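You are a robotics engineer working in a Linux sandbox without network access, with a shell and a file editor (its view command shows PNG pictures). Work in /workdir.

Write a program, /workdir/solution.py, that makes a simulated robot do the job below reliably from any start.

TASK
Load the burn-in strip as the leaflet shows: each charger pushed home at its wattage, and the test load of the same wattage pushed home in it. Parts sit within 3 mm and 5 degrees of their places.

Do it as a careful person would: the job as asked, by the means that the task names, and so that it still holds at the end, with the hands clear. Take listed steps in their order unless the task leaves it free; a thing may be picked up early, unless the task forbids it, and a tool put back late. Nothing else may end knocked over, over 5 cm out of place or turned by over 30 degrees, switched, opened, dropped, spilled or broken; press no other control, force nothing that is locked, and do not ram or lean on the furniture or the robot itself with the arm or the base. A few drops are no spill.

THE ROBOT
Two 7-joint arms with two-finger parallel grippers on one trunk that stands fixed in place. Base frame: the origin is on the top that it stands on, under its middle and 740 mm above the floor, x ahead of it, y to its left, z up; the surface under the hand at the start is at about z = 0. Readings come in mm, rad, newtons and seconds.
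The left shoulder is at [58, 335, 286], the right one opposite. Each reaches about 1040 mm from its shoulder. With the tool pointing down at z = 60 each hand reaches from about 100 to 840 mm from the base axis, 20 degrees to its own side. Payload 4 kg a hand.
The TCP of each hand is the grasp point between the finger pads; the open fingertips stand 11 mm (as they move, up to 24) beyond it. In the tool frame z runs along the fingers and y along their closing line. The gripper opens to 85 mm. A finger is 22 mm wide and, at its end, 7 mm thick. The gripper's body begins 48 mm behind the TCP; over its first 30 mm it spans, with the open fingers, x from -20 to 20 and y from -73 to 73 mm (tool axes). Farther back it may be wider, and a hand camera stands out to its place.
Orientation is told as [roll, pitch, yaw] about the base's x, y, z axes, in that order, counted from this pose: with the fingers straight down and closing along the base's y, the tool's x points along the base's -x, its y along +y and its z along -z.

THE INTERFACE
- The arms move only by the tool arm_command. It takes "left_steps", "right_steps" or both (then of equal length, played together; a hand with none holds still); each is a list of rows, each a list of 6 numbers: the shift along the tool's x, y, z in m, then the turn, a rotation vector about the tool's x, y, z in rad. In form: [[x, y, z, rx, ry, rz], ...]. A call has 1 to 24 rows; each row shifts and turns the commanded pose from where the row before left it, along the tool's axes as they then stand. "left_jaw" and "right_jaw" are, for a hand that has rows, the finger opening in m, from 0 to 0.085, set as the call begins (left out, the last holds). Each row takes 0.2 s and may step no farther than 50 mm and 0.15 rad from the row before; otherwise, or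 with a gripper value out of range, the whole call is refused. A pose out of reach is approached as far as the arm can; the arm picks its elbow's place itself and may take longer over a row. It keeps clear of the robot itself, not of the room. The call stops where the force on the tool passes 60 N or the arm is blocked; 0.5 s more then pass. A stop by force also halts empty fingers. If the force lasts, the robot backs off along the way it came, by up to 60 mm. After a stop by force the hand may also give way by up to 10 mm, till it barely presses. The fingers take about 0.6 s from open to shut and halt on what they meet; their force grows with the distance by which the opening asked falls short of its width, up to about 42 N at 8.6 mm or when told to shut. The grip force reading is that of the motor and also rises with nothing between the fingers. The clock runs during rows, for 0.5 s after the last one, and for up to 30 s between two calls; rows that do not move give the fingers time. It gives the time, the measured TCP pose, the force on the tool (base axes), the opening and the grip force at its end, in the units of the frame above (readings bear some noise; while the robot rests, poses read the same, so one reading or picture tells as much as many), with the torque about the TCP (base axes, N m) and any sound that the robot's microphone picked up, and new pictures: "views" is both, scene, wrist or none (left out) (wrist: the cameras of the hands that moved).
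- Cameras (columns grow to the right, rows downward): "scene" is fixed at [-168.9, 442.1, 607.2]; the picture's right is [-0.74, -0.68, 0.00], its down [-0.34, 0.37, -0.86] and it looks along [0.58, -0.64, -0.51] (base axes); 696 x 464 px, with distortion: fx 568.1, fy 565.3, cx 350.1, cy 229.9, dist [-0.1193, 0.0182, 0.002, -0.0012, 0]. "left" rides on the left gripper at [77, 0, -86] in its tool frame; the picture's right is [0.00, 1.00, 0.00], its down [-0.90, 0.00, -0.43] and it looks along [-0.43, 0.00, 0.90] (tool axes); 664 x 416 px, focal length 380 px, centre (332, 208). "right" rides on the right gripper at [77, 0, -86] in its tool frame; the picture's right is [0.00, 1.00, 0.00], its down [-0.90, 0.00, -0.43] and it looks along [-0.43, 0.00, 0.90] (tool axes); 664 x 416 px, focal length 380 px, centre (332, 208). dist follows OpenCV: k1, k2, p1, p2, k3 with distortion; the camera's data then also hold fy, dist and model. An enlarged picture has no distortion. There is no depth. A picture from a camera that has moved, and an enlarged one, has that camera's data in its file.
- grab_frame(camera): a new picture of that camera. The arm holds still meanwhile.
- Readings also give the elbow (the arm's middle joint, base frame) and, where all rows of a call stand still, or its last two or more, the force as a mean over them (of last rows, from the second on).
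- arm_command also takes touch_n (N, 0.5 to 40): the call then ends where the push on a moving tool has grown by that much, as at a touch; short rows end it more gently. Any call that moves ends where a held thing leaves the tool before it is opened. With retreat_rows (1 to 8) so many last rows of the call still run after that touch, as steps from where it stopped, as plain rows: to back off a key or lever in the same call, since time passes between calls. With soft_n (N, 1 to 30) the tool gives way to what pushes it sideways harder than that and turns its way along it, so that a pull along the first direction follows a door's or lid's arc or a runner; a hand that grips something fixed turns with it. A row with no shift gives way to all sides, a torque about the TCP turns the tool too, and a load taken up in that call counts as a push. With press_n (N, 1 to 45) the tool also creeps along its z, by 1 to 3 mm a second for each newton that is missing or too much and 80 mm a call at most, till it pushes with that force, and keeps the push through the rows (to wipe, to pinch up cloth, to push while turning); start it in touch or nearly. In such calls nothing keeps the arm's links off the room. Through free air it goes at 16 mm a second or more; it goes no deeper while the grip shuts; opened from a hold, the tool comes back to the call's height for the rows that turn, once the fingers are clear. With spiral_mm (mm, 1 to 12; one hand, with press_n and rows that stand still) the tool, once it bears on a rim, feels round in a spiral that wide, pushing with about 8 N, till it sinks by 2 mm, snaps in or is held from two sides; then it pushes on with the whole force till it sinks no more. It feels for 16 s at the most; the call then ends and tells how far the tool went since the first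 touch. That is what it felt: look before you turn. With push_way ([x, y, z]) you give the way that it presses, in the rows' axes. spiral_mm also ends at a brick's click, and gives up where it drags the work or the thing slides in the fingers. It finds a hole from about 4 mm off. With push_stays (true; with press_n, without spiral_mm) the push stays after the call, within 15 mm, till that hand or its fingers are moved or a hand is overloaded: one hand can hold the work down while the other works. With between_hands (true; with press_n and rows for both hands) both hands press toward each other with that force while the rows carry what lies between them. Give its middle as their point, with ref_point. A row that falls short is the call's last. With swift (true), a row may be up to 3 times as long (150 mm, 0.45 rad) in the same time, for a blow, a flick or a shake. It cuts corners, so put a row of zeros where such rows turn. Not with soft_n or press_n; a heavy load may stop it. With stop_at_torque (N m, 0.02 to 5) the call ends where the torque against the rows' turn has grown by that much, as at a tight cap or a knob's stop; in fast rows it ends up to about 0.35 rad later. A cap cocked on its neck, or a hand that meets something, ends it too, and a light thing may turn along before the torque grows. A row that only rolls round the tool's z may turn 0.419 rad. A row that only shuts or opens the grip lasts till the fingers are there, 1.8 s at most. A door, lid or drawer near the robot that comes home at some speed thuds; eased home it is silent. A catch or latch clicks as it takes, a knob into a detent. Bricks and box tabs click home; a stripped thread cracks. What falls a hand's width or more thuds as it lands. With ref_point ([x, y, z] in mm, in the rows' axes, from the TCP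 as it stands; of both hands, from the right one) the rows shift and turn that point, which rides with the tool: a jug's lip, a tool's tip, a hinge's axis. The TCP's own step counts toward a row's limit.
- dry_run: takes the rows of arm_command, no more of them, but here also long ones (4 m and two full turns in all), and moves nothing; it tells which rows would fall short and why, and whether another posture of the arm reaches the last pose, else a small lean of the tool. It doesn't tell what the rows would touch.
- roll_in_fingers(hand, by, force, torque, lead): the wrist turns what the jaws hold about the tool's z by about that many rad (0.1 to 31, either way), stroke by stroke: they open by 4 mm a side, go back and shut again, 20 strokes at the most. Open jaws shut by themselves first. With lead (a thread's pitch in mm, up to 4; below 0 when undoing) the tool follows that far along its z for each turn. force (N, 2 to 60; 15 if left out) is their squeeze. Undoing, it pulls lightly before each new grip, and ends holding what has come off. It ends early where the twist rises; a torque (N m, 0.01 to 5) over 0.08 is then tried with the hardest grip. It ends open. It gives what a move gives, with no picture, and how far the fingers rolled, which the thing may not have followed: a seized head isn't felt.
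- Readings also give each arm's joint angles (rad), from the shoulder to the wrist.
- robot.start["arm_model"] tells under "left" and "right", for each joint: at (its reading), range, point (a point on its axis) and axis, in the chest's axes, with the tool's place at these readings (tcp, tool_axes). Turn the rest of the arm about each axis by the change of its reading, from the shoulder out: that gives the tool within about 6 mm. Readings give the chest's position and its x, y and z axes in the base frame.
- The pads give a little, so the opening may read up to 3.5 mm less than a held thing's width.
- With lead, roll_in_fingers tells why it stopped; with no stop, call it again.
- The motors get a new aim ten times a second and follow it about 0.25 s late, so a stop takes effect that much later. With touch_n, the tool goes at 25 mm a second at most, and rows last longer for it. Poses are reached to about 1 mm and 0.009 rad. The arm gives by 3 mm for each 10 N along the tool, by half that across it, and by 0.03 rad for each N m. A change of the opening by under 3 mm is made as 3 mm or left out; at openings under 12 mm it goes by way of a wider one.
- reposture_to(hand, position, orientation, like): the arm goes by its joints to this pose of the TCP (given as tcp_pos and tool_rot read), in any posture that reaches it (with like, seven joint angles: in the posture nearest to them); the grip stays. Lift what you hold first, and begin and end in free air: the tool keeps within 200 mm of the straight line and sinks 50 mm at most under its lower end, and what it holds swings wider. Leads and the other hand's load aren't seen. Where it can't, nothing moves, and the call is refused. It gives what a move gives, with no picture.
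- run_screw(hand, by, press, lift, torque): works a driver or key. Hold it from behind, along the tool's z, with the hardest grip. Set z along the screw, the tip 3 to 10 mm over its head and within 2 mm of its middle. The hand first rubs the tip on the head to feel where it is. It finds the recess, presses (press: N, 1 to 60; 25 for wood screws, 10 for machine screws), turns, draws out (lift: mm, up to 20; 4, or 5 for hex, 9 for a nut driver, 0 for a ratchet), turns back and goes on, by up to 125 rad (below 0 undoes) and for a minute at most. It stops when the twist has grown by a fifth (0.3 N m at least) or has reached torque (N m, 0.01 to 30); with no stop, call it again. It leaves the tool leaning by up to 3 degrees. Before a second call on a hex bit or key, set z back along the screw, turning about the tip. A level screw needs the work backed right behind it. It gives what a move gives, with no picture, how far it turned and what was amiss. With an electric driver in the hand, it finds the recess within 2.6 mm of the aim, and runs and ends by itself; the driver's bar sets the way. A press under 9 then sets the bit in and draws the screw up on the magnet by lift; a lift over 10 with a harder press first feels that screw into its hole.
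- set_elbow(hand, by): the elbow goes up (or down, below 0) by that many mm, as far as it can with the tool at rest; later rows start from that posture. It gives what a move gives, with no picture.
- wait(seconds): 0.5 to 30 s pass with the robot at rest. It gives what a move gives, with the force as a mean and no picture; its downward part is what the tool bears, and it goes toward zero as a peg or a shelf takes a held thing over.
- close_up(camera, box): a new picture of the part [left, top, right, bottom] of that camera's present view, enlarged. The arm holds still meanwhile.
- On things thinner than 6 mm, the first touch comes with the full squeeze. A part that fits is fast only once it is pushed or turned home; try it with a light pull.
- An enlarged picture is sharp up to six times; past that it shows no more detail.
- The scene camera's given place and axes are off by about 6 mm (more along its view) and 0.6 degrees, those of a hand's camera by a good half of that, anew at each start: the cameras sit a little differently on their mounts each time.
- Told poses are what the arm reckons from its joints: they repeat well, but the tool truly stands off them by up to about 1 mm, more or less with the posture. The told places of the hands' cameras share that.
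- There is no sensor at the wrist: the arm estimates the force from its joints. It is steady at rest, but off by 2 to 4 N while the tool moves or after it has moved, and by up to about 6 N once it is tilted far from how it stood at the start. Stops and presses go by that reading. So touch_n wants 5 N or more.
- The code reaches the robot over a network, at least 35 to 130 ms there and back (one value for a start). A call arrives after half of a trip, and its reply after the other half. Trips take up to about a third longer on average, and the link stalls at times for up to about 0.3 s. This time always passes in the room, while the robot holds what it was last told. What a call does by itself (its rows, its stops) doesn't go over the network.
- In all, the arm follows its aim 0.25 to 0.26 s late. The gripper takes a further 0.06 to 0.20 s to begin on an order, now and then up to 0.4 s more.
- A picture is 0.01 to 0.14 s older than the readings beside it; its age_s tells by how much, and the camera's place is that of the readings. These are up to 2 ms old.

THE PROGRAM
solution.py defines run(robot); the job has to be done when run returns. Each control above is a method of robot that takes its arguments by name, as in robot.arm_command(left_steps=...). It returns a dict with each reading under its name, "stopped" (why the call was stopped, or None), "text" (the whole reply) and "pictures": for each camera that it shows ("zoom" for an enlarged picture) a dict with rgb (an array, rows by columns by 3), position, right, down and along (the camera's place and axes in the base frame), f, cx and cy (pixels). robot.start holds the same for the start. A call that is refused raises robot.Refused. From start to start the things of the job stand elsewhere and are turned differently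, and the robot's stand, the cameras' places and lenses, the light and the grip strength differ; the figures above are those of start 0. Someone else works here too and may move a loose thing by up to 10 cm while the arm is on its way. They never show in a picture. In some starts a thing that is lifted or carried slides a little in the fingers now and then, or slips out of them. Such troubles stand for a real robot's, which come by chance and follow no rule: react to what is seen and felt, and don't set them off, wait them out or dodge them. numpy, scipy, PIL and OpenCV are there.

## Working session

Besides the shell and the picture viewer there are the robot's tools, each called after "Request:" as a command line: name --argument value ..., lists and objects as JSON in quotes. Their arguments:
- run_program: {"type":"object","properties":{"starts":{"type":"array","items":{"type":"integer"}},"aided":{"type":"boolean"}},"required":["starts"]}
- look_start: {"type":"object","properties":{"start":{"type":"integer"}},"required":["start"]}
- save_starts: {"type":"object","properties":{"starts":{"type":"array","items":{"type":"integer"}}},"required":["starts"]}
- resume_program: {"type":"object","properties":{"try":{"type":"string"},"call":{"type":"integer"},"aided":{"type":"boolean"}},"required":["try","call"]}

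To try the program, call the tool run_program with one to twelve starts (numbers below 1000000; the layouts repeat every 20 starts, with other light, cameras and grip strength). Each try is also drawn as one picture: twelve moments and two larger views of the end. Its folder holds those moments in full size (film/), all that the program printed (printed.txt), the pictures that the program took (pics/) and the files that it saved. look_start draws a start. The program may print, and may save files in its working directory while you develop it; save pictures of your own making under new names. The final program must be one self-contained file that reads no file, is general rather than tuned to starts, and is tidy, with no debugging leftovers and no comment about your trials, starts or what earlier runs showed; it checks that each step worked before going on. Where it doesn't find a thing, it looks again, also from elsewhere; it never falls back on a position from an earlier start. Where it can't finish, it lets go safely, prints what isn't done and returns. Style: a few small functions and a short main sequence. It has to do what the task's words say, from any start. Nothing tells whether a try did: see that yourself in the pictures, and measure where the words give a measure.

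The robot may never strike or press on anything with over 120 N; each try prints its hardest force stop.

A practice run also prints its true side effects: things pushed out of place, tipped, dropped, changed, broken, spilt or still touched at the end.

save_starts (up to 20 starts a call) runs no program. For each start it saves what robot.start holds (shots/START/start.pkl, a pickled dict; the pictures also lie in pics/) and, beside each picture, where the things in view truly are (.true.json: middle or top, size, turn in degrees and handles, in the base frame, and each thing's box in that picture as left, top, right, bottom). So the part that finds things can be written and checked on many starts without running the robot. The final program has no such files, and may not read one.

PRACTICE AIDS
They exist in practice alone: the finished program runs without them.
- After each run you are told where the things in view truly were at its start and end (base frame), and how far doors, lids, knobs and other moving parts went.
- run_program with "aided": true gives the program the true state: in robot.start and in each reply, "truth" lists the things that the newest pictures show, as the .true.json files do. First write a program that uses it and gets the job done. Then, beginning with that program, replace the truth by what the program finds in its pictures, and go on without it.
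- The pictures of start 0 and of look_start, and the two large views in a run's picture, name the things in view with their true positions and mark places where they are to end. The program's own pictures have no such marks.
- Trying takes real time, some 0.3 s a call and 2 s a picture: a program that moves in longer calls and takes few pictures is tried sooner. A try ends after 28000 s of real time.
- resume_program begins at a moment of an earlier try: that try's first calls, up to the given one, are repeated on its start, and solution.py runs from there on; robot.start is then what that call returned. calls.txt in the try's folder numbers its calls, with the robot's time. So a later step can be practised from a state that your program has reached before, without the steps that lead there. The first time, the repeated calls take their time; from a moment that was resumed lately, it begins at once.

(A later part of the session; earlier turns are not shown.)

```bash
cd /workdir && cat src/f_job.py tail.py dv.py
```

```text
# ---------------------------------------------------------------- choosing a grip

LEANS = np.radians([0, 10, -10, 20, -20, 32, -32, 45, -45, 65, -65])
STANDOFF = 45
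REGRIP_SPOTS = [((40, -240), 1), ((40, 240), -1)]   # on the pallet: where, and which way the plug points


class Grip:
    """A way to hold a part: the tool's pose in the part's frame, and the jaw's widths."""

    def __init__(self, tool, width, room, cover, cost):
        self.tool, self.width, self.cover, self.cost = tool, width, cover, cost
        self.open = width + 2 * room


def grips(bench, part):
    """The ways in which the open fingers fit round a part as it stands or lies."""
    shape = part.shape
    obstacles = np.concatenate([bench.obstacles(part), part.place @ shape.cores])
    body = apply(shape.boxes[0], grid(*[spread(0.9, 0.2)] * 3))
    widths = [2 * shape.boxes[0, 0, 0], 2 * shape.boxes[0, 1, 1], HEIGHT + part.plug]
    for axis, sign, lean, room in product(range(3), (1, -1), LEANS, (8, 3)):
        closing = sign * part.place[:3, axis]
        if abs(closing[2]) > 0.75:
            continue
        upward = unit(UP - closing[2] * closing)
        tool = np.eye(4)
        tool[:3] = np.array([np.cross(upward, closing), closing, -upward,
                             apply(part.place, (0, 0, 30 if axis < 2 else HEIGHT - widths[2] / 2))]).T
        tool = tool @ pose(turn=(0, lean, 0)) @ pose((0, 0, -8))
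        for lift in range(0, 26):
            lifted = pose(lift * upward) @ tool
            if min(gap(lifted @ hand_boxes(widths[axis] + 2 * room), obstacles),
                   gap(lifted @ hand_boxes(widths[axis])[[0, 3]], obstacles[:-len(shape.cores)])) > 1.8:
                x, _, z = apply(inv(lifted) @ part.place, body).T
                cover = np.mean((np.abs(x) < 11) & (z < 22) & (z > -14))
                cost = abs(lean) - 2 * cover + (room < 8) + (widths[axis] != max(widths[:2])) * (0.6 + axis / 4)
                if cover > 0.15:
                    yield Grip(inv(part.place) @ lifted, widths[axis], room, cover, cost)
                break


def destinations(bench, part):
    """(cost, pose) of the part in its socket, either way round, or laid down to be gripped anew."""
    socket = bench.strip @ part.socket
    for flip in (0, np.pi):
        yield flip / 4, socket @ yawed(flip)
    for order, ((x, y), way) in enumerate(REGRIP_SPOTS):
        for quarter in range(4):
            lying = pose(turn=(way * np.pi / 2, 0, 0)) @ yawed(quarter * np.pi / 2) @ pose(-part.shape.middle)
            height = part.shape.boxes[0, 1 - quarter % 2, 1 - quarter % 2]
            yield 10 + order, bench.pallet @ pose((x, y, height)) @ lying


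def plan(bench, part):
    """The handiest grip with which the arm can take the part to a destination."""
    options = []
    for grip, (cost, goal) in product(list(grips(bench, part)), list(destinations(bench, part))):
        pick, put = part.place @ grip.tool, goal @ grip.tool
        lean = np.arccos(np.clip(-put[2, 2], -1, 1))
        if lean < 1.2 and in_reach(pick) and in_reach(put):
            twist = abs(stance_of(pick)[5] + 0.7) + abs(stance_of(put)[5] + 0.7)
            options.append((grip.cost + cost + 2 * lean + 0.05 * twist, grip, goal, pick, put))
    for _, grip, goal, pick, put in sorted(options, key=lambda option: option[0]):
        if (gap(put @ hand_boxes(grip.open), bench.obstacles(part)) > 1
                and gap(put @ hand_boxes(grip.open)[6:], bench.obstacles(part)) > 6
                and bench.hand.can_visit([raised(pick, STANDOFF), pick, raised(put, STANDOFF), put])):
            return grip, goal
    raise Trouble("the fingers have no room to take it")


# ---------------------------------------------------------------- handling a part

def pick(bench, part, grip):
    """Look at the part from just above, grip it and lift it; returns its pose in the tool."""
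    hand = bench.hand
    hand.set_jaw(grip.open)
    travel(bench, raised(part.place @ grip.tool, STANDOFF))
    sight(bench, part)
    tool = part.place @ grip.tool
    hand.move(raised(tool, STANDOFF - 5))
    if hand.move(tool, 5, touch_n=10) and norm(hand.place[:3, 3] - tool[:3, 3]) > 3:
        raise Trouble("the fingers met something on the way down")
    held = inv(hand.place) @ part.place
    hand.set_jaw(0)
    if not -3.5 < hand.opening - grip.width < 2.5:
        raise Trouble("the fingers did not close on it")
    hand.held_width = hand.opening
    hand.rise(part.plug + CLEARANCE, 10)
    return held


def pose_in_hand(bench, part, held, tip_height=None):
    """Measure where the part sits in the fingers, in which it may have slid and turned."""
    hand = bench.hand
    place = hand.place @ held
    middle, axes = apply(place, part.shape.middle), hand.place[:3, :3]
    view = hand.look([], middle, 62)
    shifts = grid(spread(10, 1), [0], spread(16, 1) + 8) @ axes.T
    guesses = [(pose(middle, axes[:, 1] * angle) @ pose(-middle) @ place, shifts) for angle in spread(0.35, 0.05)]
    score, place = match(part.shape, guesses, [view], (4, 0.5, 4, 0.004, 0.1, 0.01), 1, axes)
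    if score < 0.55:
        raise Trouble("it is not to be seen in the fingers")
    if tip_height is not None:
        tip = apply(place, (0, 0, -part.plug))
        ray = tip - view.camera[:3, 3]
        place = pose(ray * (tip_height - tip[2]) / ray[2]) @ place
    return inv(hand.place) @ place


def enter(bench, part, held, goal):
    """Line the plug up with its socket and lower it into the mouth; returns its depth there."""
    hand = bench.hand
    in_strip = inv(bench.strip) @ goal
    travel(bench, raised(goal @ inv(held), part.plug + CLEARANCE), part, held)
    blocked = False
    for attempt in range(7):
        surface = (bench.strip @ in_strip)[2, 3]
        held = pose_in_hand(bench, part, held, surface if blocked else None)
        part.place = hand.place @ held
        track_strip(bench, part)
        tool = bench.strip @ in_strip @ inv(held)
        if blocked:
            hand.rise(5)
        if norm(hand.place[:2, 3] - tool[:2, 3]) > 15:
            travel(bench, raised(tool, part.plug + CLEARANCE), part, held)
            blocked = False
            continue
        blocked = hand.move(raised(tool, part.plug + 5), 5, touch_n=8)
        if blocked or attempt == 0:
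            continue
        hand.move(raised(tool, part.plug + 5))
        blocked = hand.rise(-5 - part.plug * 0.6, 2, touch_n=7)
        depth = tool[2, 3] + part.plug - hand.place[2, 3]
        if depth > 1.5:
            return depth
    raise Trouble("its plug did not go into the socket")


def push(hand, travel_left, most_force):
    """Push down step by step until the part snaps home, then take the load off."""
    bottom = hand.place[2, 3] - travel_left
    snapped = hand.snapped
    for _ in range(30):
        if snapped or hand.push > most_force or hand.place[2, 3] < bottom:
            break
        hand.follow([hand.stance - np.r_[1.5 * UP, 0, 0, 0]] * 2)
        snapped = hand.snapped
    firm = hand.push > most_force
    hand.rise(0.25 * max(hand.push, 0))
    return snapped, firm


def release(bench, part, opening):
    """Let go, lift the hand clear and look how the part stands."""
    bench.hand.set_jaw(opening)
    bench.hand.rise(STANDOFF)
    track_strip(bench)
    sight(bench, part, spread(10, 2) + 6, lift=5)


def move_part(bench, part):
    """Plug the part in or, if no grip allows that, lay it where one does."""
    hand = bench.hand
    grip, goal = plan(bench, part)
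    held = pick(bench, part, grip)
    if goal[2, 2] > 0.9:
        in_strip = inv(bench.strip) @ goal
        depth = enter(bench, part, held, goal)
        part.pushed, _ = push(hand, part.plug - depth + 3, 50 if grip.cover > 0.45 else 20)
        goal = bench.strip @ in_strip
    else:
        travel(bench, raised(goal @ inv(held), CLEARANCE), part, held)
        hand.rise(-CLEARANCE, 4, touch_n=6)
    part.place = goal
    release(bench, part, grip.open)


def press_home(bench, part):
    """Press an entered part the rest of the way with the closed fingertips."""
    hand = bench.hand
    top = bench.strip @ part.socket @ pose((0, 0, HEIGHT + 24))
    above = bench.offset(part)[1]
    for tool in (tool_above(top, (0, 0, 0), yaw) for yaw in (-np.pi / 2, 0, -np.pi)):
        if gap(tool @ hand_boxes(0)[[1, 2, 4, 5, 6, 7, 8]], bench.obstacles()) > 5 and hand.can_visit([tool]):
            break
    hand.set_jaw(0)
    travel(bench, raised(tool, above + 15))
    hand.move(tool, 3, touch_n=7)
    part.pushed = any(push(hand, hand.place[2, 3] - tool[2, 3] + 3, 54))
    hand.rise(20)
    release(bench, part, 50)


def let_go(bench):
    """Set down whatever the fingers hold, on the lane, and lift the hand."""
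    hand = bench.hand
    if hand.held_width:
        hand.held_width = None
        hand.rise(40)
        spot = apply(inv(bench.pallet), hand.place[:3, 3])
        hand.move(pose(apply(bench.pallet, (LANE, *spot[1:])) - hand.place[:3, 3]) @ hand.place)
        hand.rise(20 - spot[2], 5, touch_n=6)
        hand.set_jaw(min(hand.opening + 12, 85))
    hand.rise(STANDOFF)


def fit(bench, part):
    """Get a part home from wherever it is; returns whether it is."""
    for _ in range(12):
        try:
            if part.lost:
                find(bench, part)
            elif bench.is_home(part):
                return True
            elif bench.is_entered(part):
                press_home(bench, part)
            else:
                move_part(bench, part)
        except Trouble as trouble:
            print(f"{part.name}: {trouble}")
            part.lost, part.pushed = True, False
            let_go(bench)
    return bench.is_home(part)


def run(robot):
    park(Hand(robot, "left"))
    bench = Bench(Hand(robot, "right"))
    survey(bench)
    identify(bench)
    for charger, load in zip(bench.parts[::2], bench.parts[1::2]):
        if fit(bench, charger):
            fit(bench, load)
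    travel(bench, overview_poses(bench)[0])
    missing = [part.name for part in bench.parts if not bench.is_home(part)]
    print("Not done: " + ", ".join(missing) if missing else "All chargers and test loads are home.")


# ======================= development harness (not part of the program)
import builtins, pickle, time, sys, traceback
np.set_printoptions(suppress=True, precision=2, linewidth=220)
_out = open("out.txt", "w"); _LOG = []; _S = {}
def log(*a): builtins.print("%6.1f" % _S.get("clock", 0), *a, file=_out, flush=True)
def print(*a): log("PRINT", *a); builtins.print(*a)
def v6(T): return np.r_[T[:3, 3], turn_of(T) * 1000].round(1)
def _stack():
    f = sys._getframe(2); n = []
    while f and len(n) < 12: n.append(f.f_code.co_name); f = f.f_back
    return [x for x in n if x[0] != "<" and x not in ("wrapped", "look", "follow", "command", "move", "rise", "run", "_run", "fit", "match")]
class _Spy:
    def __init__(s, r): s.r = r; s.start = r.start; s.Refused = r.Refused
    def __getattr__(s, name):
        def wrapped(**k):
            r = getattr(s.r, name)(**k)
            _S["clock"] = r.get("clock", _S.get("clock", 0))
            if r.get("truth"): _S["truth"] = r["truth"]
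            if r.get("pictures"): _S["pic"] = list(r["pictures"].values())[-1]
            if name == "arm_command":
                side = "left" if "left_steps" in k else "right"
                extra = [x[:110] for x in r["text"].split("\n") if x.startswith(("heard", "stopped", "hardest")) or "short" in x]
                log("  cmd", _stack()[0], side[0], len(k[side + "_steps"]), np.array(r[side + "_tcp_pos"]), np.array(r[side + "_tool_rot"]), "F", np.array(r[side + "_ft_force"]), r[side + "_opening"], "j", np.round(r[side + "_joint angles"], 1), "e", np.round(r[side + "_elbow"]), *extra)
            if name == "dry_run" and "short" in r["text"]: log("  dry", r["text"][:150].replace("\n", " "))
            return r
        return wrapped
_look = Hand.look
def look(self, *a, **k):
    v = _look(self, *a, **k); v.id = len(_LOG)
    p = dict(_S["pic"]); p["rgb"] = cv2.imencode(".png", p["rgb"])[1]
    _LOG.append(dict(kind="view", tag=_stack()[0], stack=_stack(), pic=p, mount=self.mount.copy(), hiders=v.hiders, tool=self.place.copy(), opening=self.opening, truth=_S.get("truth"), part=_S.get("part")))
    return v
Hand.look = look
_match = match
def match(shape, guesses, views, *a, **k):
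    t = time.time(); s, T = _match(shape, guesses, views, *a, **k)
    name = [n for n, x in globals().items() if x is shape][0]
    log("match", _stack()[0], name, "views", [v.id for v in views], "%.2f" % s, v6(T), "%.1fs" % (time.time() - t))
    _LOG.append(dict(kind="match", tag=_stack()[0], shape=name, views=[v.id for v in views], hiders=[v.hiders for v in views], score=s, place=T, guess=guesses[len(guesses) // 2][0], part=_S.get("part")))
    return s, T
def _trace(name, show):
    f = globals()[name]
    def wrapped(*a, **k):
        r = f(*a, **k); log(name.upper(), *show(r, *a)); return r
    globals()[name] = wrapped
_trace("survey", lambda r, b: (v6(b.strip), v6(b.pallet), v6(b.hand.mount)))
_trace("identify", lambda r, b: ([(p.name.split()[2], round(apply(inv(b.pallet), p.middle)[1])) for p in b.parts],))
_trace("plan", lambda r, b, p: (p.name, "w", r[0].width, r[0].open, "cover %.2f" % r[0].cover, stance_of(p.place @ r[0].tool), stance_of(r[1] @ r[0].tool)))
_trace("pose_in_hand", lambda r, b, p, h, *x: ("moved", apply(r, (0, 0, -p.plug)) - apply(h, (0, 0, -p.plug)), (turn_of(r @ inv(h)) * 57.3), x))
_trace("enter", lambda r, b, p, *x: (p.name, "depth %.1f" % r))
_trace("push", lambda r, *x: (r,))
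_trace("release", lambda r, b, p, *x: (p.name, np.array(b.offset(p))))
_fit = fit
def fit(bench, part):
    _S["part"] = part.name; _S["bench"] = bench; log("=====", part.name); return _fit(bench, part)
_run = run
def run(robot):
    t = time.time()
    try: _run(_Spy(robot))
    finally:
        log("END real %.0f s" % (time.time() - t)); pickle.dump(_LOG, open("log.pkl", "wb"))
import pickle,numpy as np,cv2,time,glob
exec(''.join(open(f).read() for f in sorted(glob.glob('/workdir/src/*.py'))))
np.set_printoptions(suppress=True,precision=3,linewidth=200)
def toolpose(e):
    T=np.eye(4);T[:3,:3]=e['rot'];T[:3,3]=e['pos'];return T
def mk(e,mount,extra=None):
    h=toolpose(e)@hand_boxes(e['opening'])[:6]
    v=View(e['pic'],mount,h if extra is None else np.concatenate([h,extra]));v.rgb=e['pic']['rgb'];return v
def draw(v,items,tag='',k=1):
    im=cv2.resize(v.rgb[...,::-1],None,fx=k,fy=k,interpolation=cv2.INTER_CUBIC).copy()
    for shape,T in items:
        p,n,t=v.outline(shape,T);s=v.shows(p)
        for (x,y),ok in zip(v.pixels(p),s):
            if abs(x)<3000 and abs(y)<3000: cv2.circle(im,(int(((x+.5)*k-.5)*16),int(((y+.5)*k-.5)*16)),20,(0,0,255) if ok else (255,0,0),-1,cv2.LINE_AA,4)
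    cv2.putText(im,tag,(3,20),0,.7,(0,255,255),2)
    return im
def sheet(ims,cols,k=1.0,out='pics/a.png'):
    ims=[cv2.resize(i,None,fx=k,fy=k,interpolation=cv2.INTER_AREA) for i in ims]
    while len(ims)%cols: ims.append(np.zeros_like(ims[0]))
    cv2.imwrite(out,np.vstack([np.hstack(ims[i:i+cols]) for i in range(0,len(ims),cols)]))
def v6(T): return np.r_[T[:3,3],turn_of(T)*1000].round(2)
import collections
def resid(shape,pairs,slack=1.0,key=None):
    """mean outward miss per model edge"""
    G=collections.defaultdict(list)
    for v,T in pairs:
        p,n,t=v.outline(shape,T);ok=v.shows(p);p,n,t=p[ok],n[ok],t[ok]
        loc=apply(inv(v.camera),p);sc=loc[:,2]/v.focal
        off,cl=v.nearest_edges(p,n,t,max(1.2,slack/sc.mean()))
        way=np.c_[n,-(n*loc[:,:2]).sum(1)/loc[:,2]]@v.camera[:3,:3].T@T[:3,:3]
        q=apply(inv(T),p);al=shape.seen_from(apply(inv(T),v.camera[:3,3]))[1][ok]
        for qi,ai,w,o,c in zip(q,al,way,off*sc,cl):
            if c<.5:continue
            a=ai.argmax();e=shape.edges[shape.edges[:,3+a]>.5];j=e[norm(e[:,:3]-qi,axis=1).argmin()]
            k=tuple('*' if i==a else round(j[i],2) for i in range(3));b=[i for i in range(3) if i!=a][0]
            if key:k,b=key(k),b
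            G[k].append(o*np.sign(w[b]))
    for k in sorted(G,key=str): print('  ',[x if x=='*' else float(x) for x in k],len(G[k]),'%.2f +- %.2f'%(np.median(G[k]),np.std(G[k])))
def load(run):
    L=pickle.load(open(f'/workdir/runs/{run}/log.pkl','rb'));return L
def view(L,i,mount=None,hiders=None):
    e=L[i];p=dict(e['pic']);p['rgb']=cv2.imdecode(p['rgb'],1)
    v=View(p,e['mount'] if mount is None else mount,e['hiders'] if hiders is None else hiders);v.rgb=p['rgb'];v.id=i;return v
def showmatch(L,m,k=0):
    v=view(L,m['views'][k],hiders=m['hiders'][k]);return draw(v,[(globals()[m['shape']],m['place'])],'%d %s %.2f'%(v.id,m['tag'],m['score']))
```

```bash
cd /workdir && ls runs runs/011_start9 && sed -n 1,120p runs/011_start9/out.txt | cut -c1-200
```

```text
runs:
002_start1
004_start0
005_start0
006_start0
007_start1
007_start10
007_start11
007_start12
007_start2
007_start3
007_start4
007_start5
007_start6
007_start7
007_start8
007_start9
008_start7
009_start7
010_start9
011_start9

runs/011_start9:
calls.txt
film
film.png
log.pkl
out.txt
pics
printed.txt
solution.py
   2.4   cmd park l 9 [329.7 400.3 380.7] [ 0. -0.  1.] F [ 3.3 -1.6 -0.9] 85.3 j [-0.6 -0.1 -0.3  1.7 -0.   1.5  2.4] e [ 27. 314. 705.]
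   3.8   cmd first_sight r 4 [ 299.9 -150.6  329.8] [-0.  -0.  -0.2] F [ 3.7  1.2 -0.1] 85.3 j [-0.3  0.  -0.9  1.8  0.   1.4  2.3] e [  56. -337.  707.]
   3.8 match first_sight STRIP views [0] 0.64 [ 389.2 -149.7   55.4    0.2   -6.1   -0. ] 1.0s
   7.0   cmd travel r 7 [309.9   1.4 333.4] [ 0.   -0.01 -0.2 ] F [ 0.1 -0.4 -2. ] 85.3 j [ 0.3  0.4 -0.9  1.5  0.3  1.5  1.7] e [ 208. -294.  678.]
  10.1   cmd travel r 12 [ 308.7 -300.3  331.7] [ 0.01 -0.01 -0.21] F [-0.3  0.8  0.1] 85.3 j [-0.5 -0.2 -0.5  1.9 -0.1  1.4  3. ] e [  -2. -300.  701.]
  15.3   cmd travel r 22 [ 389.8 -299.3  333.6] [ 0.    0.   -3.14] F [ 0.2 -1.1 -0.1] 85.3 j [-0.5  0.1 -0.6  1.7  0.1  1.4 -0.1] e [  86. -351.  705.]
  18.2   cmd travel r 11 [389.2   1.3 333.6] [-0.    0.01 -3.14] F [-0.7 -0.7 -0.8] 85.3 j [ 0.3  0.5 -0.8  1.3  0.3  1.5 -1.1] e [ 245. -279.  661.]
  18.2 match survey PALLET views [2, 3] 0.76 [ 328.8 -149.7   13.7   -2.1   -8.     0.1] 0.6s
  21.9   cmd travel r 12 [ 388.7 -150.2  166. ] [-0.    0.01  3.14] F [ 0.3 -0.8 -2.3] 85.3 j [-0.1  0.4 -0.8  1.9  0.4  0.9 -0.9] e [ 238. -351.  667.]
  25.3   cmd travel r 13 [ 388.6 -150.3  165.1] [ 0.01  0.   -1.57] F [ 0.8  1.8 -0.6] 85.3 j [-0.3  0.7 -1.2  1.9  0.7  1.1  0.3] e [ 299. -414.  622.]
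  28.6   cmd travel r 13 [ 388.7 -150.3  164.6] [ 0.   -0.01  0.01] F [-0.2  1.8 -0.6] 85.3 j [-0.4  1.  -1.6  1.9  1.   1.4  1.6] e [ 374. -459.  535.]
  28.6 SURVEY [ 388.  -149.9   54.    -0.4   -2.1    1.7] [ 329.8 -150.7   11.7    0.4   -9.2    0.7] [-0.9 -1.6  6.5 -0.1  3.  -2. ]
  28.6 IDENTIFY [('white', 95), ('gold', -104), ('black', 275), ('red', -272), ('blue', 35), ('silver', -48), ('pink', 155), ('purple', -216), ('green', 215), ('orange', -160)]
  28.6 ===== 12 W white charger
  28.6 PLAN 12 W white charger w 32.0 48.0 cover 0.48 [261.22 -55.8   68.06   0.    -0.01  -1.57] [395.71 -29.84  91.98  -0.    -0.    -1.57]
  30.8   cmd set_jaw r 2 [ 388.9 -150.4  164.8] [ 0.   -0.01  0.  ] F [-0.4  1.9 -0.6] 48.4 j [-0.4  1.  -1.6  1.9  1.   1.4  1.6] e [ 374. -459.  535.]
  34.2   cmd travel r 14 [261.2 -55.2 113.8] [ 0.01 -0.01 -1.57] F [ 0.7 -0.2 -2. ] 48.1 j [ 0.2  0.7 -1.1  2.1  0.8  0.9 -0.2] e [ 313. -293.  620.]
  34.2 match sight CHARGER views [10] 0.98 [262.1 -54.6  30.7   5.7   0.    2.9] 0.1s
  35.4   cmd pick r 2 [261.9 -55.2 107.8] [-0.    0.01 -1.57] F [0.1 1.2 0.7] 48.1 j [ 0.2  0.7 -1.1  2.1  0.8  0.9 -0.2] e [ 319. -295.  616.]
  37.8   cmd pick r 9 [261.9 -54.7  68.9] [-0.    0.01 -1.56] F [0.1 0.1 0.8] 48.1 j [ 0.2  0.7 -1.   2.2  0.9  0.8 -0.3] e [ 334. -269.  599.]
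  39.7   cmd set_jaw r 2 [262.  -54.6  69.1] [-0.    0.01 -1.56] F [0.1 0.  1. ] 31.9 j [ 0.2  0.7 -1.   2.2  0.9  0.8 -0.3] e [ 334. -269.  599.]
  41.5   cmd pick r 6 [261.8 -54.4 110.2] [-0.    0.01 -1.56] F [ 1.1  1.7 -2.3] 31.9 j [ 0.2  0.7 -1.1  2.1  0.8  0.9 -0.2] e [ 315. -295.  619.]
  43.9   cmd travel r 9 [396.2 -30.2 132.5] [ 0.    0.   -1.56] F [ 1.   1.  -3.1] 31.9 j [ 0.1  0.8 -1.1  1.7  0.8  1.1  0.1] e [ 364. -313.  576.]
  43.9 match pose_in_hand CHARGER views [12] 0.92 [396.1 -30.5  94.1  -3.   -3.3   1.6] 0.1s
  43.9 POSE_IN_HAND moved [-0.22 -0.44  0.22] [-0.02 -0.1   0.07] (None,)
  43.9 match track_strip STRIP views [14] 0.82 [ 388.4 -148.9   55.     4.1   -2.6    0.7] 0.0s
  45.9   cmd enter r 5 [396.6 -28.7 115.1] [-0.    0.01 -1.56] F [-0.3  0.8 -1. ] 31.9 j [ 0.1  0.8 -1.1  1.8  0.8  1.1  0.1] e [ 371. -311.  569.]
  45.9 match pose_in_hand CHARGER views [16] 0.93 [396.2 -28.4  77.4   9.9  -0.9   3.9] 0.1s
  45.9 POSE_IN_HAND moved [ 0.23 -0.22 -0.65] [ 0.02  0.06 -0.13] (None,)
  45.9 match track_strip STRIP views [18] 0.76 [ 388.3 -147.9   55.4    2.6   -3.4    0.6] 0.0s
  47.3   cmd enter r 2 [395.8 -28.2 115.1] [ 0.    0.   -1.57] F [ 1.1  0.5 -1.9] 31.9 j [ 0.1  0.8 -1.1  1.7  0.8  1.1  0.1] e [ 370. -306.  569.]
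  48.3   cmd enter r 2 [396.4 -27.2 114. ] [ 0.    0.   -1.56] F [ 0.7  0.9 -1.1] 31.9 j [ 0.1  0.8 -1.1  1.7  0.8  1.1  0.1] e [ 371. -305.  568.]
  50.2   cmd enter r 9 [397.6 -27.5 108.2] [ 0.   -0.   -1.56] F [0.2 1.4 2.1] 31.9 j [ 0.1  0.9 -1.1  1.7  0.8  1.1  0.1] e [ 373. -304.  566.] stopped in row 6 (right hand): the force on the tool ch
  50.2 match pose_in_hand CHARGER views [20] 0.94 [397.2 -27.7  69.8   1.6  -1.9   3.9] 0.1s
  50.2 POSE_IN_HAND moved [ 1.17 -0.12 -1.31] [ 0.06  0.32 -0.  ] (np.float64(55.78054660395455),)
  50.2 match track_strip STRIP views [22] 0.78 [ 388.4 -147.7   55.7   -0.2   -3.1   -0.3] 0.0s
  51.6   cmd enter r 2 [397.1 -27.8 113.4] [ 0.    0.   -1.56] F [ 1.2  1.9 -0.2] 31.9 j [ 0.1  0.8 -1.1  1.7  0.8  1.1  0.1] e [ 371. -305.  568.]
  52.6   cmd enter r 2 [396.4 -28.4 113.3] [ 0.    0.   -1.56] F [ 0.7  2.  -1.9] 31.9 j [ 0.1  0.8 -1.1  1.7  0.8  1.1  0.1] e [ 371. -306.  569.]
  53.6   cmd enter r 2 [397. -29. 113.] [ 0.    0.   -1.57] F [ 0.8  1.6 -1.7] 31.9 j [ 0.1  0.8 -1.1  1.7  0.8  1.1  0.1] e [ 370. -306.  569.]
  55.7   cmd enter r 9 [396.4 -29.1 103.8] [ 0.   -0.   -1.57] F [-1.3  0.7  0.6] 31.9 j [ 0.1  0.9 -1.   1.8  0.8  1.1  0.1] e [ 373. -303.  566.] stopped in row 8 (right hand): the force on the tool
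  55.7 ENTER 12 W white charger depth 4.3
  56.7   cmd push r 2 [396.6 -29.  103.8] [-0.   -0.   -1.57] F [-2.9 -1.2  3.3] 31.9 j [ 0.1  0.9 -1.   1.8  0.8  1.1  0.1] e [ 374. -302.  565.]
  57.8   cmd push r 2 [396.6 -28.9 103.8] [-0.   -0.01 -1.57] F [-3.3 -1.8  5.4] 31.9 j [ 0.1  0.9 -1.   1.8  0.8  1.1  0.1] e [ 374. -302.  565.]
  58.8   cmd push r 2 [396.6 -29.1 103.3] [ 0.   -0.   -1.57] F [-2.4 -2.6  7.6] 31.9 j [ 0.1  0.9 -1.   1.8  0.8  1.1  0.1] e [ 374. -302.  565.]
  59.8   cmd push r 2 [396.7 -28.9 102.4] [-0.   -0.01 -1.57] F [-4.  -3.2  9.2] 31.9 j [ 0.1  0.9 -1.   1.8  0.8  1.1  0.1] e [ 374. -301.  564.]
  60.8   cmd push r 2 [396.5 -28.8  99.4] [ 0.   -0.   -1.57] F [-1.7 -0.8  6.2] 31.9 j [ 0.1  0.9 -1.   1.8  0.9  1.   0.1] e [ 375. -301.  564.]
  61.8   cmd push r 2 [396.8 -28.8  98.9] [-0.   -0.01 -1.57] F [-2.5 -2.   7.6] 31.9 j [ 0.1  0.9 -1.   1.8  0.9  1.   0.1] e [ 375. -300.  563.]
  62.8   cmd push r 2 [396.7 -28.9  98.6] [ 0.   -0.   -1.57] F [-1.9 -1.7  9.8] 31.9 j [ 0.1  0.9 -1.   1.8  0.9  1.   0.1] e [ 375. -300.  563.]
  63.8   cmd push r 2 [396.5 -28.7  98.3] [-0.   -0.01 -1.57] F [-2.9 -3.2 13.3] 31.9 j [ 0.1  0.9 -1.   1.8  0.9  1.   0.1] e [ 376. -299.  563.]
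  64.8   cmd push r 2 [396.3 -28.7  98. ] [ 0.   -0.01 -1.57] F [-4.6 -5.7 16.2] 31.9 j [ 0.1  0.9 -1.   1.8  0.9  1.   0.1] e [ 375. -298.  563.]
  65.8   cmd push r 2 [396.4 -28.6  97.7] [ 0.01 -0.01 -1.57] F [-3.8 -4.5 18.4] 31.9 j [ 0.1  0.9 -1.   1.8  0.9  1.   0.1] e [ 375. -299.  564.]
  66.9   cmd push r 2 [396.4 -28.6  97.4] [ 0.01 -0.01 -1.57] F [-4.  -4.9 20.8] 31.9 j [ 0.1  0.9 -1.   1.8  0.9  1.   0.1] e [ 375. -298.  564.]
  68.0   cmd push r 2 [396.3 -28.6  96.7] [ 0.01 -0.01 -1.57] F [-4.7 -5.7 24.5] 31.9 j [ 0.1  0.9 -1.   1.8  0.9  1.   0.1] e [ 375. -298.  564.]
  69.0   cmd push r 2 [396.3 -28.6  96.3] [ 0.01 -0.01 -1.57] F [-4.9 -6.2 26.6] 31.9 j [ 0.1  0.9 -1.   1.8  0.9  1.   0.1] e [ 375. -298.  563.]
  70.0   cmd push r 2 [396.4 -28.5  96.2] [ 0.01 -0.01 -1.57] F [-5.4 -6.8 29.4] 31.9 j [ 0.1  0.9 -1.   1.8  0.9  1.   0.1] e [ 375. -297.  563.]
  71.0   cmd push r 2 [396.6 -28.6  92.5] [ 0.   -0.01 -1.57] F [-4.4 -5.  22.4] 31.9 j [ 0.1  0.9 -1.   1.8  0.9  1.   0.1] e [ 376. -297.  562.] heard: snap
  72.0   cmd push r 2 [396.6 -28.6  92.5] [ 0.   -0.01 -1.57] F [-3.  -2.3 11.4] 31.9 j [ 0.1  0.9 -1.   1.8  0.9  1.   0.1] e [ 376. -297.  562.]
  72.0 PUSH (True, False)
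  73.8   cmd set_jaw r 2 [396.6 -28.7  92.4] [ 0.   -0.   -1.57] F [-0.5  0.9  0.3] 48.1 j [ 0.1  0.9 -1.   1.8  0.9  1.   0.1] e [ 376. -298.  562.]
  75.2   cmd release r 4 [396.4 -28.8 132.1] [ 0.01 -0.   -1.57] F [ 0.   1.8 -1. ] 48.1 j [ 0.1  0.8 -1.1  1.7  0.8  1.1  0.1] e [ 359. -308.  581.]
  75.2 match track_strip STRIP views [24] 0.87 [ 388.6 -147.5   55.9    1.5   -3.9   -0.5] 0.0s
  75.2 match sight CHARGER views [26] 0.93 [396.5 -29.1  53.8  -2.2  -1.6  -5. ] 0.1s
  75.2 RELEASE 12 W white charger [ 1.6  -2.35  0.37]
  75.2 ===== 12 W gold test load
  75.2 PLAN 12 W gold test load w 24.0 40.0 cover 0.76 [ 262.88 -254.8    60.86    0.      0.17    0.  ] [397.77 -27.63 136.01   0.     0.18  -0.  ]
  77.2   cmd set_jaw r 2 [396.3 -28.8 131.8] [ 0.   -0.   -1.57] F [-0.1  1.9 -1. ] 40.0 j [ 0.1  0.8 -1.1  1.7  0.8  1.1  0.1] e [ 360. -308.  580.]
  80.6   cmd travel r 14 [ 263.4 -254.6  105.6] [ 0.    0.18 -0.  ] F [-0.1 -0.1 -0.5] 40.0 j [-0.6  1.  -1.6  2.3  1.   1.2  1.6] e [ 342. -555.  503.]
  80.6 match sight LOAD views [28] 0.92 [ 262.8 -253.8   22.9   -4.3    1.3   -2. ] 0.1s
  81.8   cmd pick r 2 [ 264.5 -253.6  101.5] [-0.01  0.18 -0.  ] F [-1.   0.5  0. ] 40.0 j [-0.6  1.1 -1.6  2.3  1.   1.2  1.6] e [ 347. -551.  501.]
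  84.5   cmd pick r 10 [ 264.2 -254.    59.9] [-0.01  0.18 -0.  ] F [-0.9  1.7  0.8] 40.0 j [-0.6  1.1 -1.5  2.4  1.1  1.2  1.5] e [ 370. -542.  476.]
  85.9   cmd set_jaw r 2 [ 264.2 -254.    59.9] [-0.01  0.18 -0.  ] F [-0.8  1.6  0.9] 24.1 j [-0.6  1.1 -1.5  2.4  1.1  1.2  1.5] e [ 370. -542.  476.]
  87.6   cmd pick r 5 [ 263.9 -253.9   94.8] [-0.01  0.18 -0.  ] F [-0.6 -0.7 -1.3] 24.1 j [-0.6  1.1 -1.6  2.3  1.   1.2  1.5] e [ 351. -549.  497.]
  91.8   cmd travel r 17 [398.9 -27.6 167.7] [-0.01  0.18 -0.  ] F [-0.3  0.3 -0.4] 24.1 j [ 0.   1.1 -1.5  1.5  0.9  1.5  1.7] e [ 430. -339.  487.]
  91.8 match pose_in_hand LOAD views [30] 0.93 [397.7 -27.8 130.4  -2.9   4.6  -4.5] 0.1s
  91.8 POSE_IN_HAND moved [-0.17 -0.32  0.35] [-0.11  0.19  0.12] (None,)
  91.8 match track_strip STRIP views [32] 0.91 [ 387.8 -149.2   55.     5.4   -2.     2. ] 0.0s
  93.7   cmd enter r 5 [396.6 -29.8 148.6] [0.01 0.18 0.01] F [-0.6  1.2 -0.8] 24.1 j [-0.   1.1 -1.5  1.6  0.9  1.5  1.7] e [ 434. -344.  478.]
  93.7 match pose_in_hand LOAD views [34] 0.93 [394.7 -29.5 111.5   8.8  12.7   4.7] 0.1s
  93.7 POSE_IN_HAND moved [ 0.88  0.   -0.07] [ 0.01  0.57 -0.02] (None,)
  93.7 match track_strip STRIP views [36] 0.89 [ 387.9 -149.3   54.7    7.5   -1.5    3.1] 0.0s
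  95.1   cmd enter r 2 [396.5 -29.7 148.5] [0.01 0.16 0.01] F [-0.8  2.5 -0.7] 24.1 j [-0.   1.1 -1.5  1.6  0.9  1.5  1.7] e [ 432. -344.  482.]
  96.2   cmd enter r 2 [396.8 -29.8 149.7] [0.01 0.16 0.01] F [ 0.5  2.3 -0.8] 24.1 j [-0.   1.1 -1.5  1.6  0.9  1.5  1.7] e [ 432. -344.  483.]
  98.2   cmd enter r 7 [396.5 -29.7 140.4] [0.01 0.16 0.01] F [0.1 1.8 1.9] 24.1 j [-0.   1.1 -1.4  1.6  0.9  1.5  1.6] e [ 434. -344.  479.]
  98.2 ENTER 12 W gold test load depth 3.3
  99.2   cmd push r 2 [396.5 -29.4 139.8] [0.01 0.16 0.01] F [-0.4  0.2  4.1] 24.1 j [-0.   1.1 -1.4  1.6  0.9  1.4  1.6] e [ 434. -344.  478.]
 100.2   cmd push r 2 [396.6 -29.3 139.5] [0.01 0.16 0.01] F [-0.5 -0.2  5. ] 24.1 j [-0.   1.1 -1.4  1.6  0.9  1.4  1.6] e [ 434. -343.  478.]
 101.2   cmd push r 2 [397.1 -28.9 138.9] [0.01 0.16 0.01] F [-2.  -2.   9.8] 24.1 j [-0.   1.1 -1.4  1.6  0.9  1.4  1.6] e [ 434. -343.  478.]
 102.4   cmd push r 2 [396.8 -29.1 137.9] [0.01 0.16 0.01] F [ 0.2 -0.9 10. ] 24.1 j [-0.   1.1 -1.4  1.6  0.9  1.4  1.6] e [ 434. -343.  478.]
 103.4   cmd push r 2 [396.8 -28.9 137.8] [0.   0.16 0.01] F [-0.2 -0.8 12.4] 24.1 j [-0.   1.1 -1.4  1.6  0.9  1.4  1.6] e [ 434. -342.  478.]
 104.4   cmd push r 2 [397.2 -28.5 137. ] [0.   0.16 0.01] F [-0.8 -1.1 14.9] 24.1 j [-0.   1.1 -1.4  1.6  0.9  1.4  1.6] e [ 435. -342.  477.]
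 105.4   cmd push r 2 [397.1 -28.6 137. ] [0.01 0.16 0.01] F [-0.2 -0.6 15.8] 24.1 j [-0.   1.1 -1.4  1.6  1.   1.4  1.6] e [ 434. -342.  478.]
 106.4   cmd push r 2 [397.4 -28.6 133. ] [0.01 0.16 0.01] F [-0.6  0.9 10.9] 24.1 j [-0.   1.1 -1.4  1.6  1.   1.4  1.6] e [ 435. -342.  476.] heard: snap
 107.5   cmd push r 2 [397.5 -28.6 132.7] [0.01 0.16 0.01] F [-1.   0.8  6. ] 24.1 j [-0.   1.1 -1.4  1.6  1.   1.4  1.6] e [ 436. -342.  475.]
 107.5 PUSH (True, False)
 109.1   cmd set_jaw r 2 [397.5 -28.6 132.6] [0.   0.16 0.01] F [-1.5  1.1 -0.5] 40.9 j [-0.   1.1 -1.4  1.6  1.   1.4  1.6] e [ 436. -342.  476.]
 110.5   cmd release r 4 [397.1 -29.7 175.3] [0.01 0.16 0.01] F [-0.7 -1.   0.1] 40.9 j [-0.   1.1 -1.5  1.5  0.9  1.5  1.7] e [ 423. -344.  499.]
 110.5 match track_strip STRIP views [38] 0.91 [ 387.8 -149.3   54.8    5.9   -1.     2.9] 0.0s
 110.5 match sight LOAD views [40] 0.91 [396.3 -28.7  94.2   5.9  -4.7   8.2] 0.1s
 110.5 RELEASE 12 W gold test load [ 1.19 -3.31  0.37]
 110.5 ===== 20 W black charger
 110.5 PLAN 20 W black charger w 32.0 48.0 cover 0.48 [261.1  124.2   68.13   0.    -0.01  -1.57] [395.59 -89.46  93.2    0.01  -0.    -1.57]
 112.5   cmd set_jaw r 2 [397.  -29.7 174.9] [0.   0.16 0.01] F [-0.5 -0.9  0. ] 48.7 j [-0.   1.1 -1.5  1.5  0.9  1.5  1.7] e [ 423. -344.  499.]
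 115.9   cmd travel r 14 [261.  124.7 113.6] [ 0.01  0.   -1.58] F [ 0.   0.3 -0.4] 48.7 j [ 0.6  0.9 -0.9  1.6  0.8  1.1 -0.2] e [ 321. -150.  563.]
 115.9 match sight CHARGER views [42] 0.92 [262.1 125.3  30.4   6.2  -5.3  26. ] 0.1s
 117.1   cmd pick r 2 [262.5 125.5 108.1] [ 0.01  0.01 -1.54] F [-0.9  0.6 -1.9] 48.7 j [ 0.6  0.9 -0.9  1.6  0.8  1.1 -0.2] e [ 323. -149.  560.]
 119.5   cmd pick r 9 [261.6 124.5  68. ] [ 0.    0.   -1.54] F [ 0.7  0.4 -0.8] 48.7 j [ 0.6  0.9 -0.9  1.6  0.8  1.  -0.2] e [ 334. -136.  539.]
 120.9   cmd set_jaw r 2 [261.5 124.5  67.9] [ 0.    0.   -1.54] F [ 0.5  0.6 -1. ] 31.9 j [ 0.6  0.9 -0.9  1.6  0.8  1.  -0.2] e [ 334. -136.  539.]
 122.7   cmd pick r 6 [261.2 124.2 109.2] [ 0.    0.   -1.54] F [-2.5 -1.7 -0.9] 31.9 j [ 0.6  0.9 -1.   1.6  0.8  1.1 -0.2] e [ 325. -151.  559.]
 126.4   cmd travel r 15 [395.2 -90.8 132.7] [-0.01  0.01 -1.56] F [ 0.4  1.5 -3.7] 31.9 j [-0.1  0.7 -1.1  1.9  0.8  1.   0.2] e [ 341. -360.  598.]
 126.4 match pose_in_hand CHARGER views [44] 0.97 [394.4 -90.   95.4  13.4   7.    3. ] 0.1s
 126.4 POSE_IN_HAND moved [ 0.05 -0.89 -0.35] [0.08 0.36 0.06] (None,)
 126.4 match track_strip STRIP views [46] 0.90 [ 388.5 -148.6   55.3    4.1   -1.6    0.2] 0.0s
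 128.3   cmd enter r 5 [396.4 -89.2 114.3] [-0.   -0.   -1.57] F [-1.8  0.4 -0.4] 31.9 j [-0.   0.8 -1.   1.9  0.8  1.   0.2] e [ 349. -350.  591.]
 128.3 match pose_in_hand CHARGER views [48] 0.96 [396.3 -88.8  76.9   3.6   3.1  -6.2] 0.1s
 128.3 POSE_IN_HAND moved [-0.19  0.5   0.11] [ 0.07 -0.17 -0.05] (None,)
 128.3 match track_strip STRIP views [50] 0.89 [ 388.7 -148.8   55.     4.2   -2.2   -0.3] 0.0s
 129.6   cmd enter r 2 [396.7 -89.3 114.2] [ 0.01 -0.   -1.57] F [-1.1  3.6 -0.2] 31.9 j [-0.   0.8 -1.   1.9  0.8  1.   0.2] e [ 347. -349.  593.]
 130.7   cmd enter r 2 [396.6 -89.2 113.3] [-0.   -0.   -1.57] F [0.1 1.7 0.3] 31.9 j [-0.   0.8 -1.   1.9  0.8  1.   0.2] e [ 350. -350.  591.]
 133.1   cmd enter r 9 [396.6 -89.5 101.3] [ 0.   -0.01 -1.57] F [ 0.  -0.6  5. ] 31.9 j [-0.   0.8 -1.   1.9  0.8  1.   0.2] e [ 354. -345.  586.]
 133.1 ENTER 20 W black charger depth 7.4
```

View /workdir/start0/pics/000_scene.png

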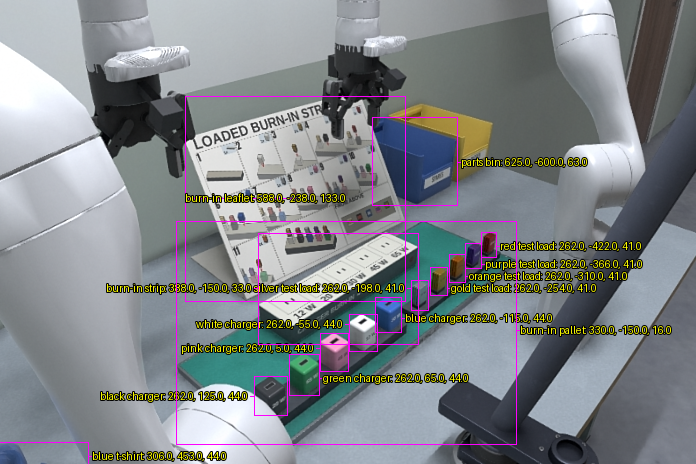

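```bash
cd /workdir && grep -n "orange" runs/011_start9/out.txt | head; awk '/===== 65 W orange/{f=1} f' runs/011_start9/out.txt | cut -c1-110 | head -50; cat runs/011_start9/printed.txt | tail -30 | cut -c1-400
```

```text
13:  28.6 IDENTIFY [('white', 95), ('gold', -104), ('black', 275), ('red', -272), ('blue', 35), ('silver', -48), ('pink', 155), ('purple', -216), ('green', 215), ('orange', -160)]
363: 365.8 ===== 65 W orange test load
364: 365.8 PLAN 65 W orange test load w 24.0 40.0 cover 0.76 [ 262.92 -310.8    60.84    0.      0.17    0.  ] [ 398.18 -268.1   135.67   -0.      0.18    0.  ]
383: 387.1 ENTER 65 W orange test load depth 1.9
407: 408.5 PRINT 65 W orange test load: it is not where it was
409: 410.3 PRINT 65 W orange test load: no search yet
411: 411.7 PRINT 65 W orange test load: no search yet
413: 413.1 PRINT 65 W orange test load: no search yet
415: 414.5 PRINT 65 W orange test load: no search yet
417: 415.9 PRINT 65 W orange test load: no search yet
 365.8 ===== 65 W orange test load
 365.8 PLAN 65 W orange test load w 24.0 40.0 cover 0.76 [ 262.92 -310.8    60.84    0.      0.17    0.  ] [ 3
 367.8   cmd set_jaw r 2 [ 397. -268.  135.] [ 0.01  0.   -1.56] F [-0.2  1.1 -1. ] 40.3 j [-0.5  0.5 -0.9  2.
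 371.2   cmd travel r 14 [ 263.5 -312.1  106.4] [-0.    0.17  0.  ] F [ 0.7 -0.7 -0.2] 40.3 j [-0.9  0.7 -1.4 
 371.2 match sight LOAD views [140] 0.91 [ 263.1 -309.4   23.    -3.3    2.3   -0.5] 0.1s
 372.4   cmd pick r 2 [ 264.7 -308.5  100.6] [-0.    0.18  0.  ] F [-0.7  1.2  1.3] 40.3 j [-0.8  0.8 -1.4  2.
 374.8   cmd pick r 9 [ 264.1 -309.1   60.9] [-0.    0.19 -0.01] F [ 1.2  2.1 -1.5] 40.3 j [-0.7  0.8 -1.2  2.
 376.2   cmd set_jaw r 2 [ 264.1 -309.2   60.9] [-0.    0.18 -0.01] F [ 1.2  1.9 -1.3] 24.1 j [-0.7  0.8 -1.2 
 377.9   cmd pick r 5 [ 264.1 -309.5   95.1] [-0.    0.18 -0.01] F [ 0.5  1.8 -1.5] 24.1 j [-0.8  0.8 -1.3  2.
 380.7   cmd travel r 11 [ 397.9 -268.   169.2] [-0.    0.18 -0.01] F [ 2.1 -0.3 -0.3] 24.1 j [-0.6  0.8 -1.3 
 380.7 match pose_in_hand LOAD views [142] 0.96 [ 397.7 -268.4  130.    -1.8    8.2    0.5] 0.1s
 380.7 POSE_IN_HAND moved [-0.86 -0.06  1.18] [-0.07  0.45 -0.07] (None,)
 380.7 match track_strip STRIP views [144] 0.85 [ 388.4 -149.5   54.5   -5.6   -7.5    1.1] 0.0s
 382.7   cmd enter r 5 [ 395.3 -268.5  149.8] [-0.01  0.17  0.  ] F [ 1.1  0.5 -0.4] 24.1 j [-0.6  0.8 -1.3  1
 382.7 match pose_in_hand LOAD views [146] 0.96 [ 395.9 -268.9  110.7   -9.2  -12.4    9.2] 0.1s
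 382.7 POSE_IN_HAND moved [-0.13  0.23 -0.13] [-0.03 -0.21 -0.03] (None,)
 382.7 match track_strip STRIP views [148] 0.84 [ 388.1 -149.3   54.3   -6.6   -8.2    1.3] 0.0s
 384.1   cmd enter r 2 [ 396.1 -269.3  151. ] [-0.01  0.17 -0.01] F [ 0.1  0.1 -0.1] 24.1 j [-0.6  0.8 -1.3  1
 385.1   cmd enter r 2 [ 395.5 -268.3  149.8] [-0.    0.17 -0.01] F [-1.6  0.8 -1.8] 24.1 j [-0.6  0.8 -1.3  1
 387.1   cmd enter r 7 [ 395.1 -268.6  143.3] [-0.    0.17 -0.01] F [1.2 0.8 0.4] 24.1 j [-0.6  0.8 -1.3  1.9 
 387.1 ENTER 65 W orange test load depth 1.9
 388.1   cmd push r 2 [ 395.1 -268.5  143.3] [-0.01  0.17 -0.01] F [1.  0.6 2.6] 24.1 j [-0.6  0.8 -1.3  1.9  
 389.2   cmd push r 2 [ 395.2 -268.4  143.3] [-0.01  0.17 -0.01] F [0.2 0.3 7.7] 24.1 j [-0.6  0.8 -1.3  1.9  
 390.2   cmd push r 2 [ 395.5 -268.5  143.2] [-0.01  0.17 -0.01] F [ 0.2 -0.1 10.2] 24.1 j [-0.6  0.8 -1.3  1.
 391.2   cmd push r 2 [ 395.7 -268.4  142.9] [-0.01  0.17 -0.01] F [-0.4 -0.9 15.1] 24.1 j [-0.6  0.8 -1.3  1.
 392.2   cmd push r 2 [ 396.  -268.4  142.6] [-0.01  0.17 -0.01] F [-0.7 -0.8 16.6] 24.1 j [-0.6  0.8 -1.3  1.
 393.2   cmd push r 2 [ 395.7 -268.4  142.3] [-0.01  0.18 -0.01] F [-1.6 -0.8 20.7] 24.1 j [-0.6  0.8 -1.3  1.
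 394.2   cmd push r 2 [ 395.8 -268.4  142.3] [-0.01  0.18 -0.01] F [-2.4 -1.3 26. ] 24.1 j [-0.6  0.8 -1.3  1.
 395.2   cmd push r 2 [ 395.9 -268.4  142.3] [-0.01  0.18 -0.01] F [-3.  -1.6 28.3] 24.1 j [-0.6  0.8 -1.3  1.
 396.2   cmd push r 2 [ 396.1 -268.4  142.1] [-0.01  0.18 -0.01] F [-3.3 -2.2 33.1] 24.1 j [-0.6  0.8 -1.3  1.
 397.2   cmd push r 2 [ 396.4 -268.6  141.5] [-0.01  0.17 -0.01] F [-1.6 -2.7 34. ] 24.1 j [-0.6  0.8 -1.3  1.
 398.2   cmd push r 2 [ 396.8 -268.6  141. ] [-0.01  0.17 -0.01] F [-2.1 -2.5 35.1] 24.1 j [-0.6  0.8 -1.3  1.
 399.3   cmd push r 2 [ 398.2 -268.4  139.6] [-0.01  0.17 -0.01] F [-2.6 -4.4 36.2] 24.1 j [-0.6  0.8 -1.3  1.
 400.3   cmd push r 2 [ 398.7 -268.3  138.6] [-0.01  0.17 -0.01] F [-0.9 -3.5 38.3] 24.1 j [-0.6  0.8 -1.3  1.
 401.3   cmd push r 2 [ 399.4 -268.2  136.9] [-0.01  0.16 -0.01] F [-0.1 -2.7 37.2] 24.1 j [-0.6  0.8 -1.3  1.
 402.3   cmd push r 2 [ 400.1 -268.2  135.6] [-0.01  0.16 -0.01] F [ 0.9 -2.9 37.8] 24.1 j [-0.6  0.8 -1.3  1.
 403.3   cmd push r 2 [ 400.7 -268.4  134. ] [-0.01  0.16 -0.01] F [ 3.4 -3.  38.6] 24.1 j [-0.6  0.8 -1.3  1.
 404.4   cmd push r 2 [ 400.9 -268.5  132.7] [-0.01  0.16 -0.01] F [ 3.9 -3.4 38. ] 24.1 j [-0.6  0.8 -1.3  1.
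 405.4   cmd push r 2 [ 400.1 -268.5  132.5] [-0.01  0.16 -0.01] F [ 5.9 -2.3 15.2] 24.1 j [-0.6  0.8 -1.3  1.
 405.4 PUSH (False, False)
 407.1   cmd set_jaw r 2 [ 400.3 -268.6  132.5] [-0.01  0.16 -0.01] F [-0.7  2.2 -1.3] 40.3 j [-0.6  0.8 -1.3 
 408.5   cmd release r 4 [ 396.1 -268.9  171.7] [-0.01  0.17 -0.01] F [-0.3  2.2  0.4] 40.3 j [-0.6  0.8 -1.3 
 408.5 match track_strip STRIP views [150] 0.87 [ 388.1 -149.2   54.4   -8.2   -8.8    1.3] 0.0s
 408.5 match sight LOAD views [152] 0.42 [ 390.7 -268.1   92.9   -5.4   -6.8    5.9] 0.1s
 408.5 PRINT 65 W orange test load: it is not where it was
 410.3   cmd let_go r 4 [ 396.2 -268.7  216.9] [-0.01  0.17 -0.01] F [ 1.5  0.2 -0.9] 40.3 j [-0.7  0.7 -1.4  
 410.3 PRINT 65 W orange test load: no search yet
 411.7   cmd let_go r 4 [ 396.2 -268.5  261.7] [-0.01  0.17 -0.01] F [ 1.3  2.5 -0.7] 40.3 j [-0.7  0.7 -1.4  
 411.7 PRINT 65 W orange test load: no search yet
 413.1   cmd let_go r 4 [ 395.8 -268.4  307.3] [-0.01  0.17 -0.01] F [-0.1  0.6 -1.5] 40.3 j [-0.7  0.6 -1.5  
65 W orange test load: it is not where it was
65 W orange test load: no search yet
65 W orange test load: no search yet
65 W orange test load: no search yet
65 W orange test load: no search yet
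65 W orange test load: no search yet
65 W orange test load: no search yet
65 W orange test load: no search yet
65 W orange test load: no search yet
65 W orange test load: no search yet
65 W orange test load: no search yet
65 W orange test load: no search yet
Not done: 65 W orange test load
```

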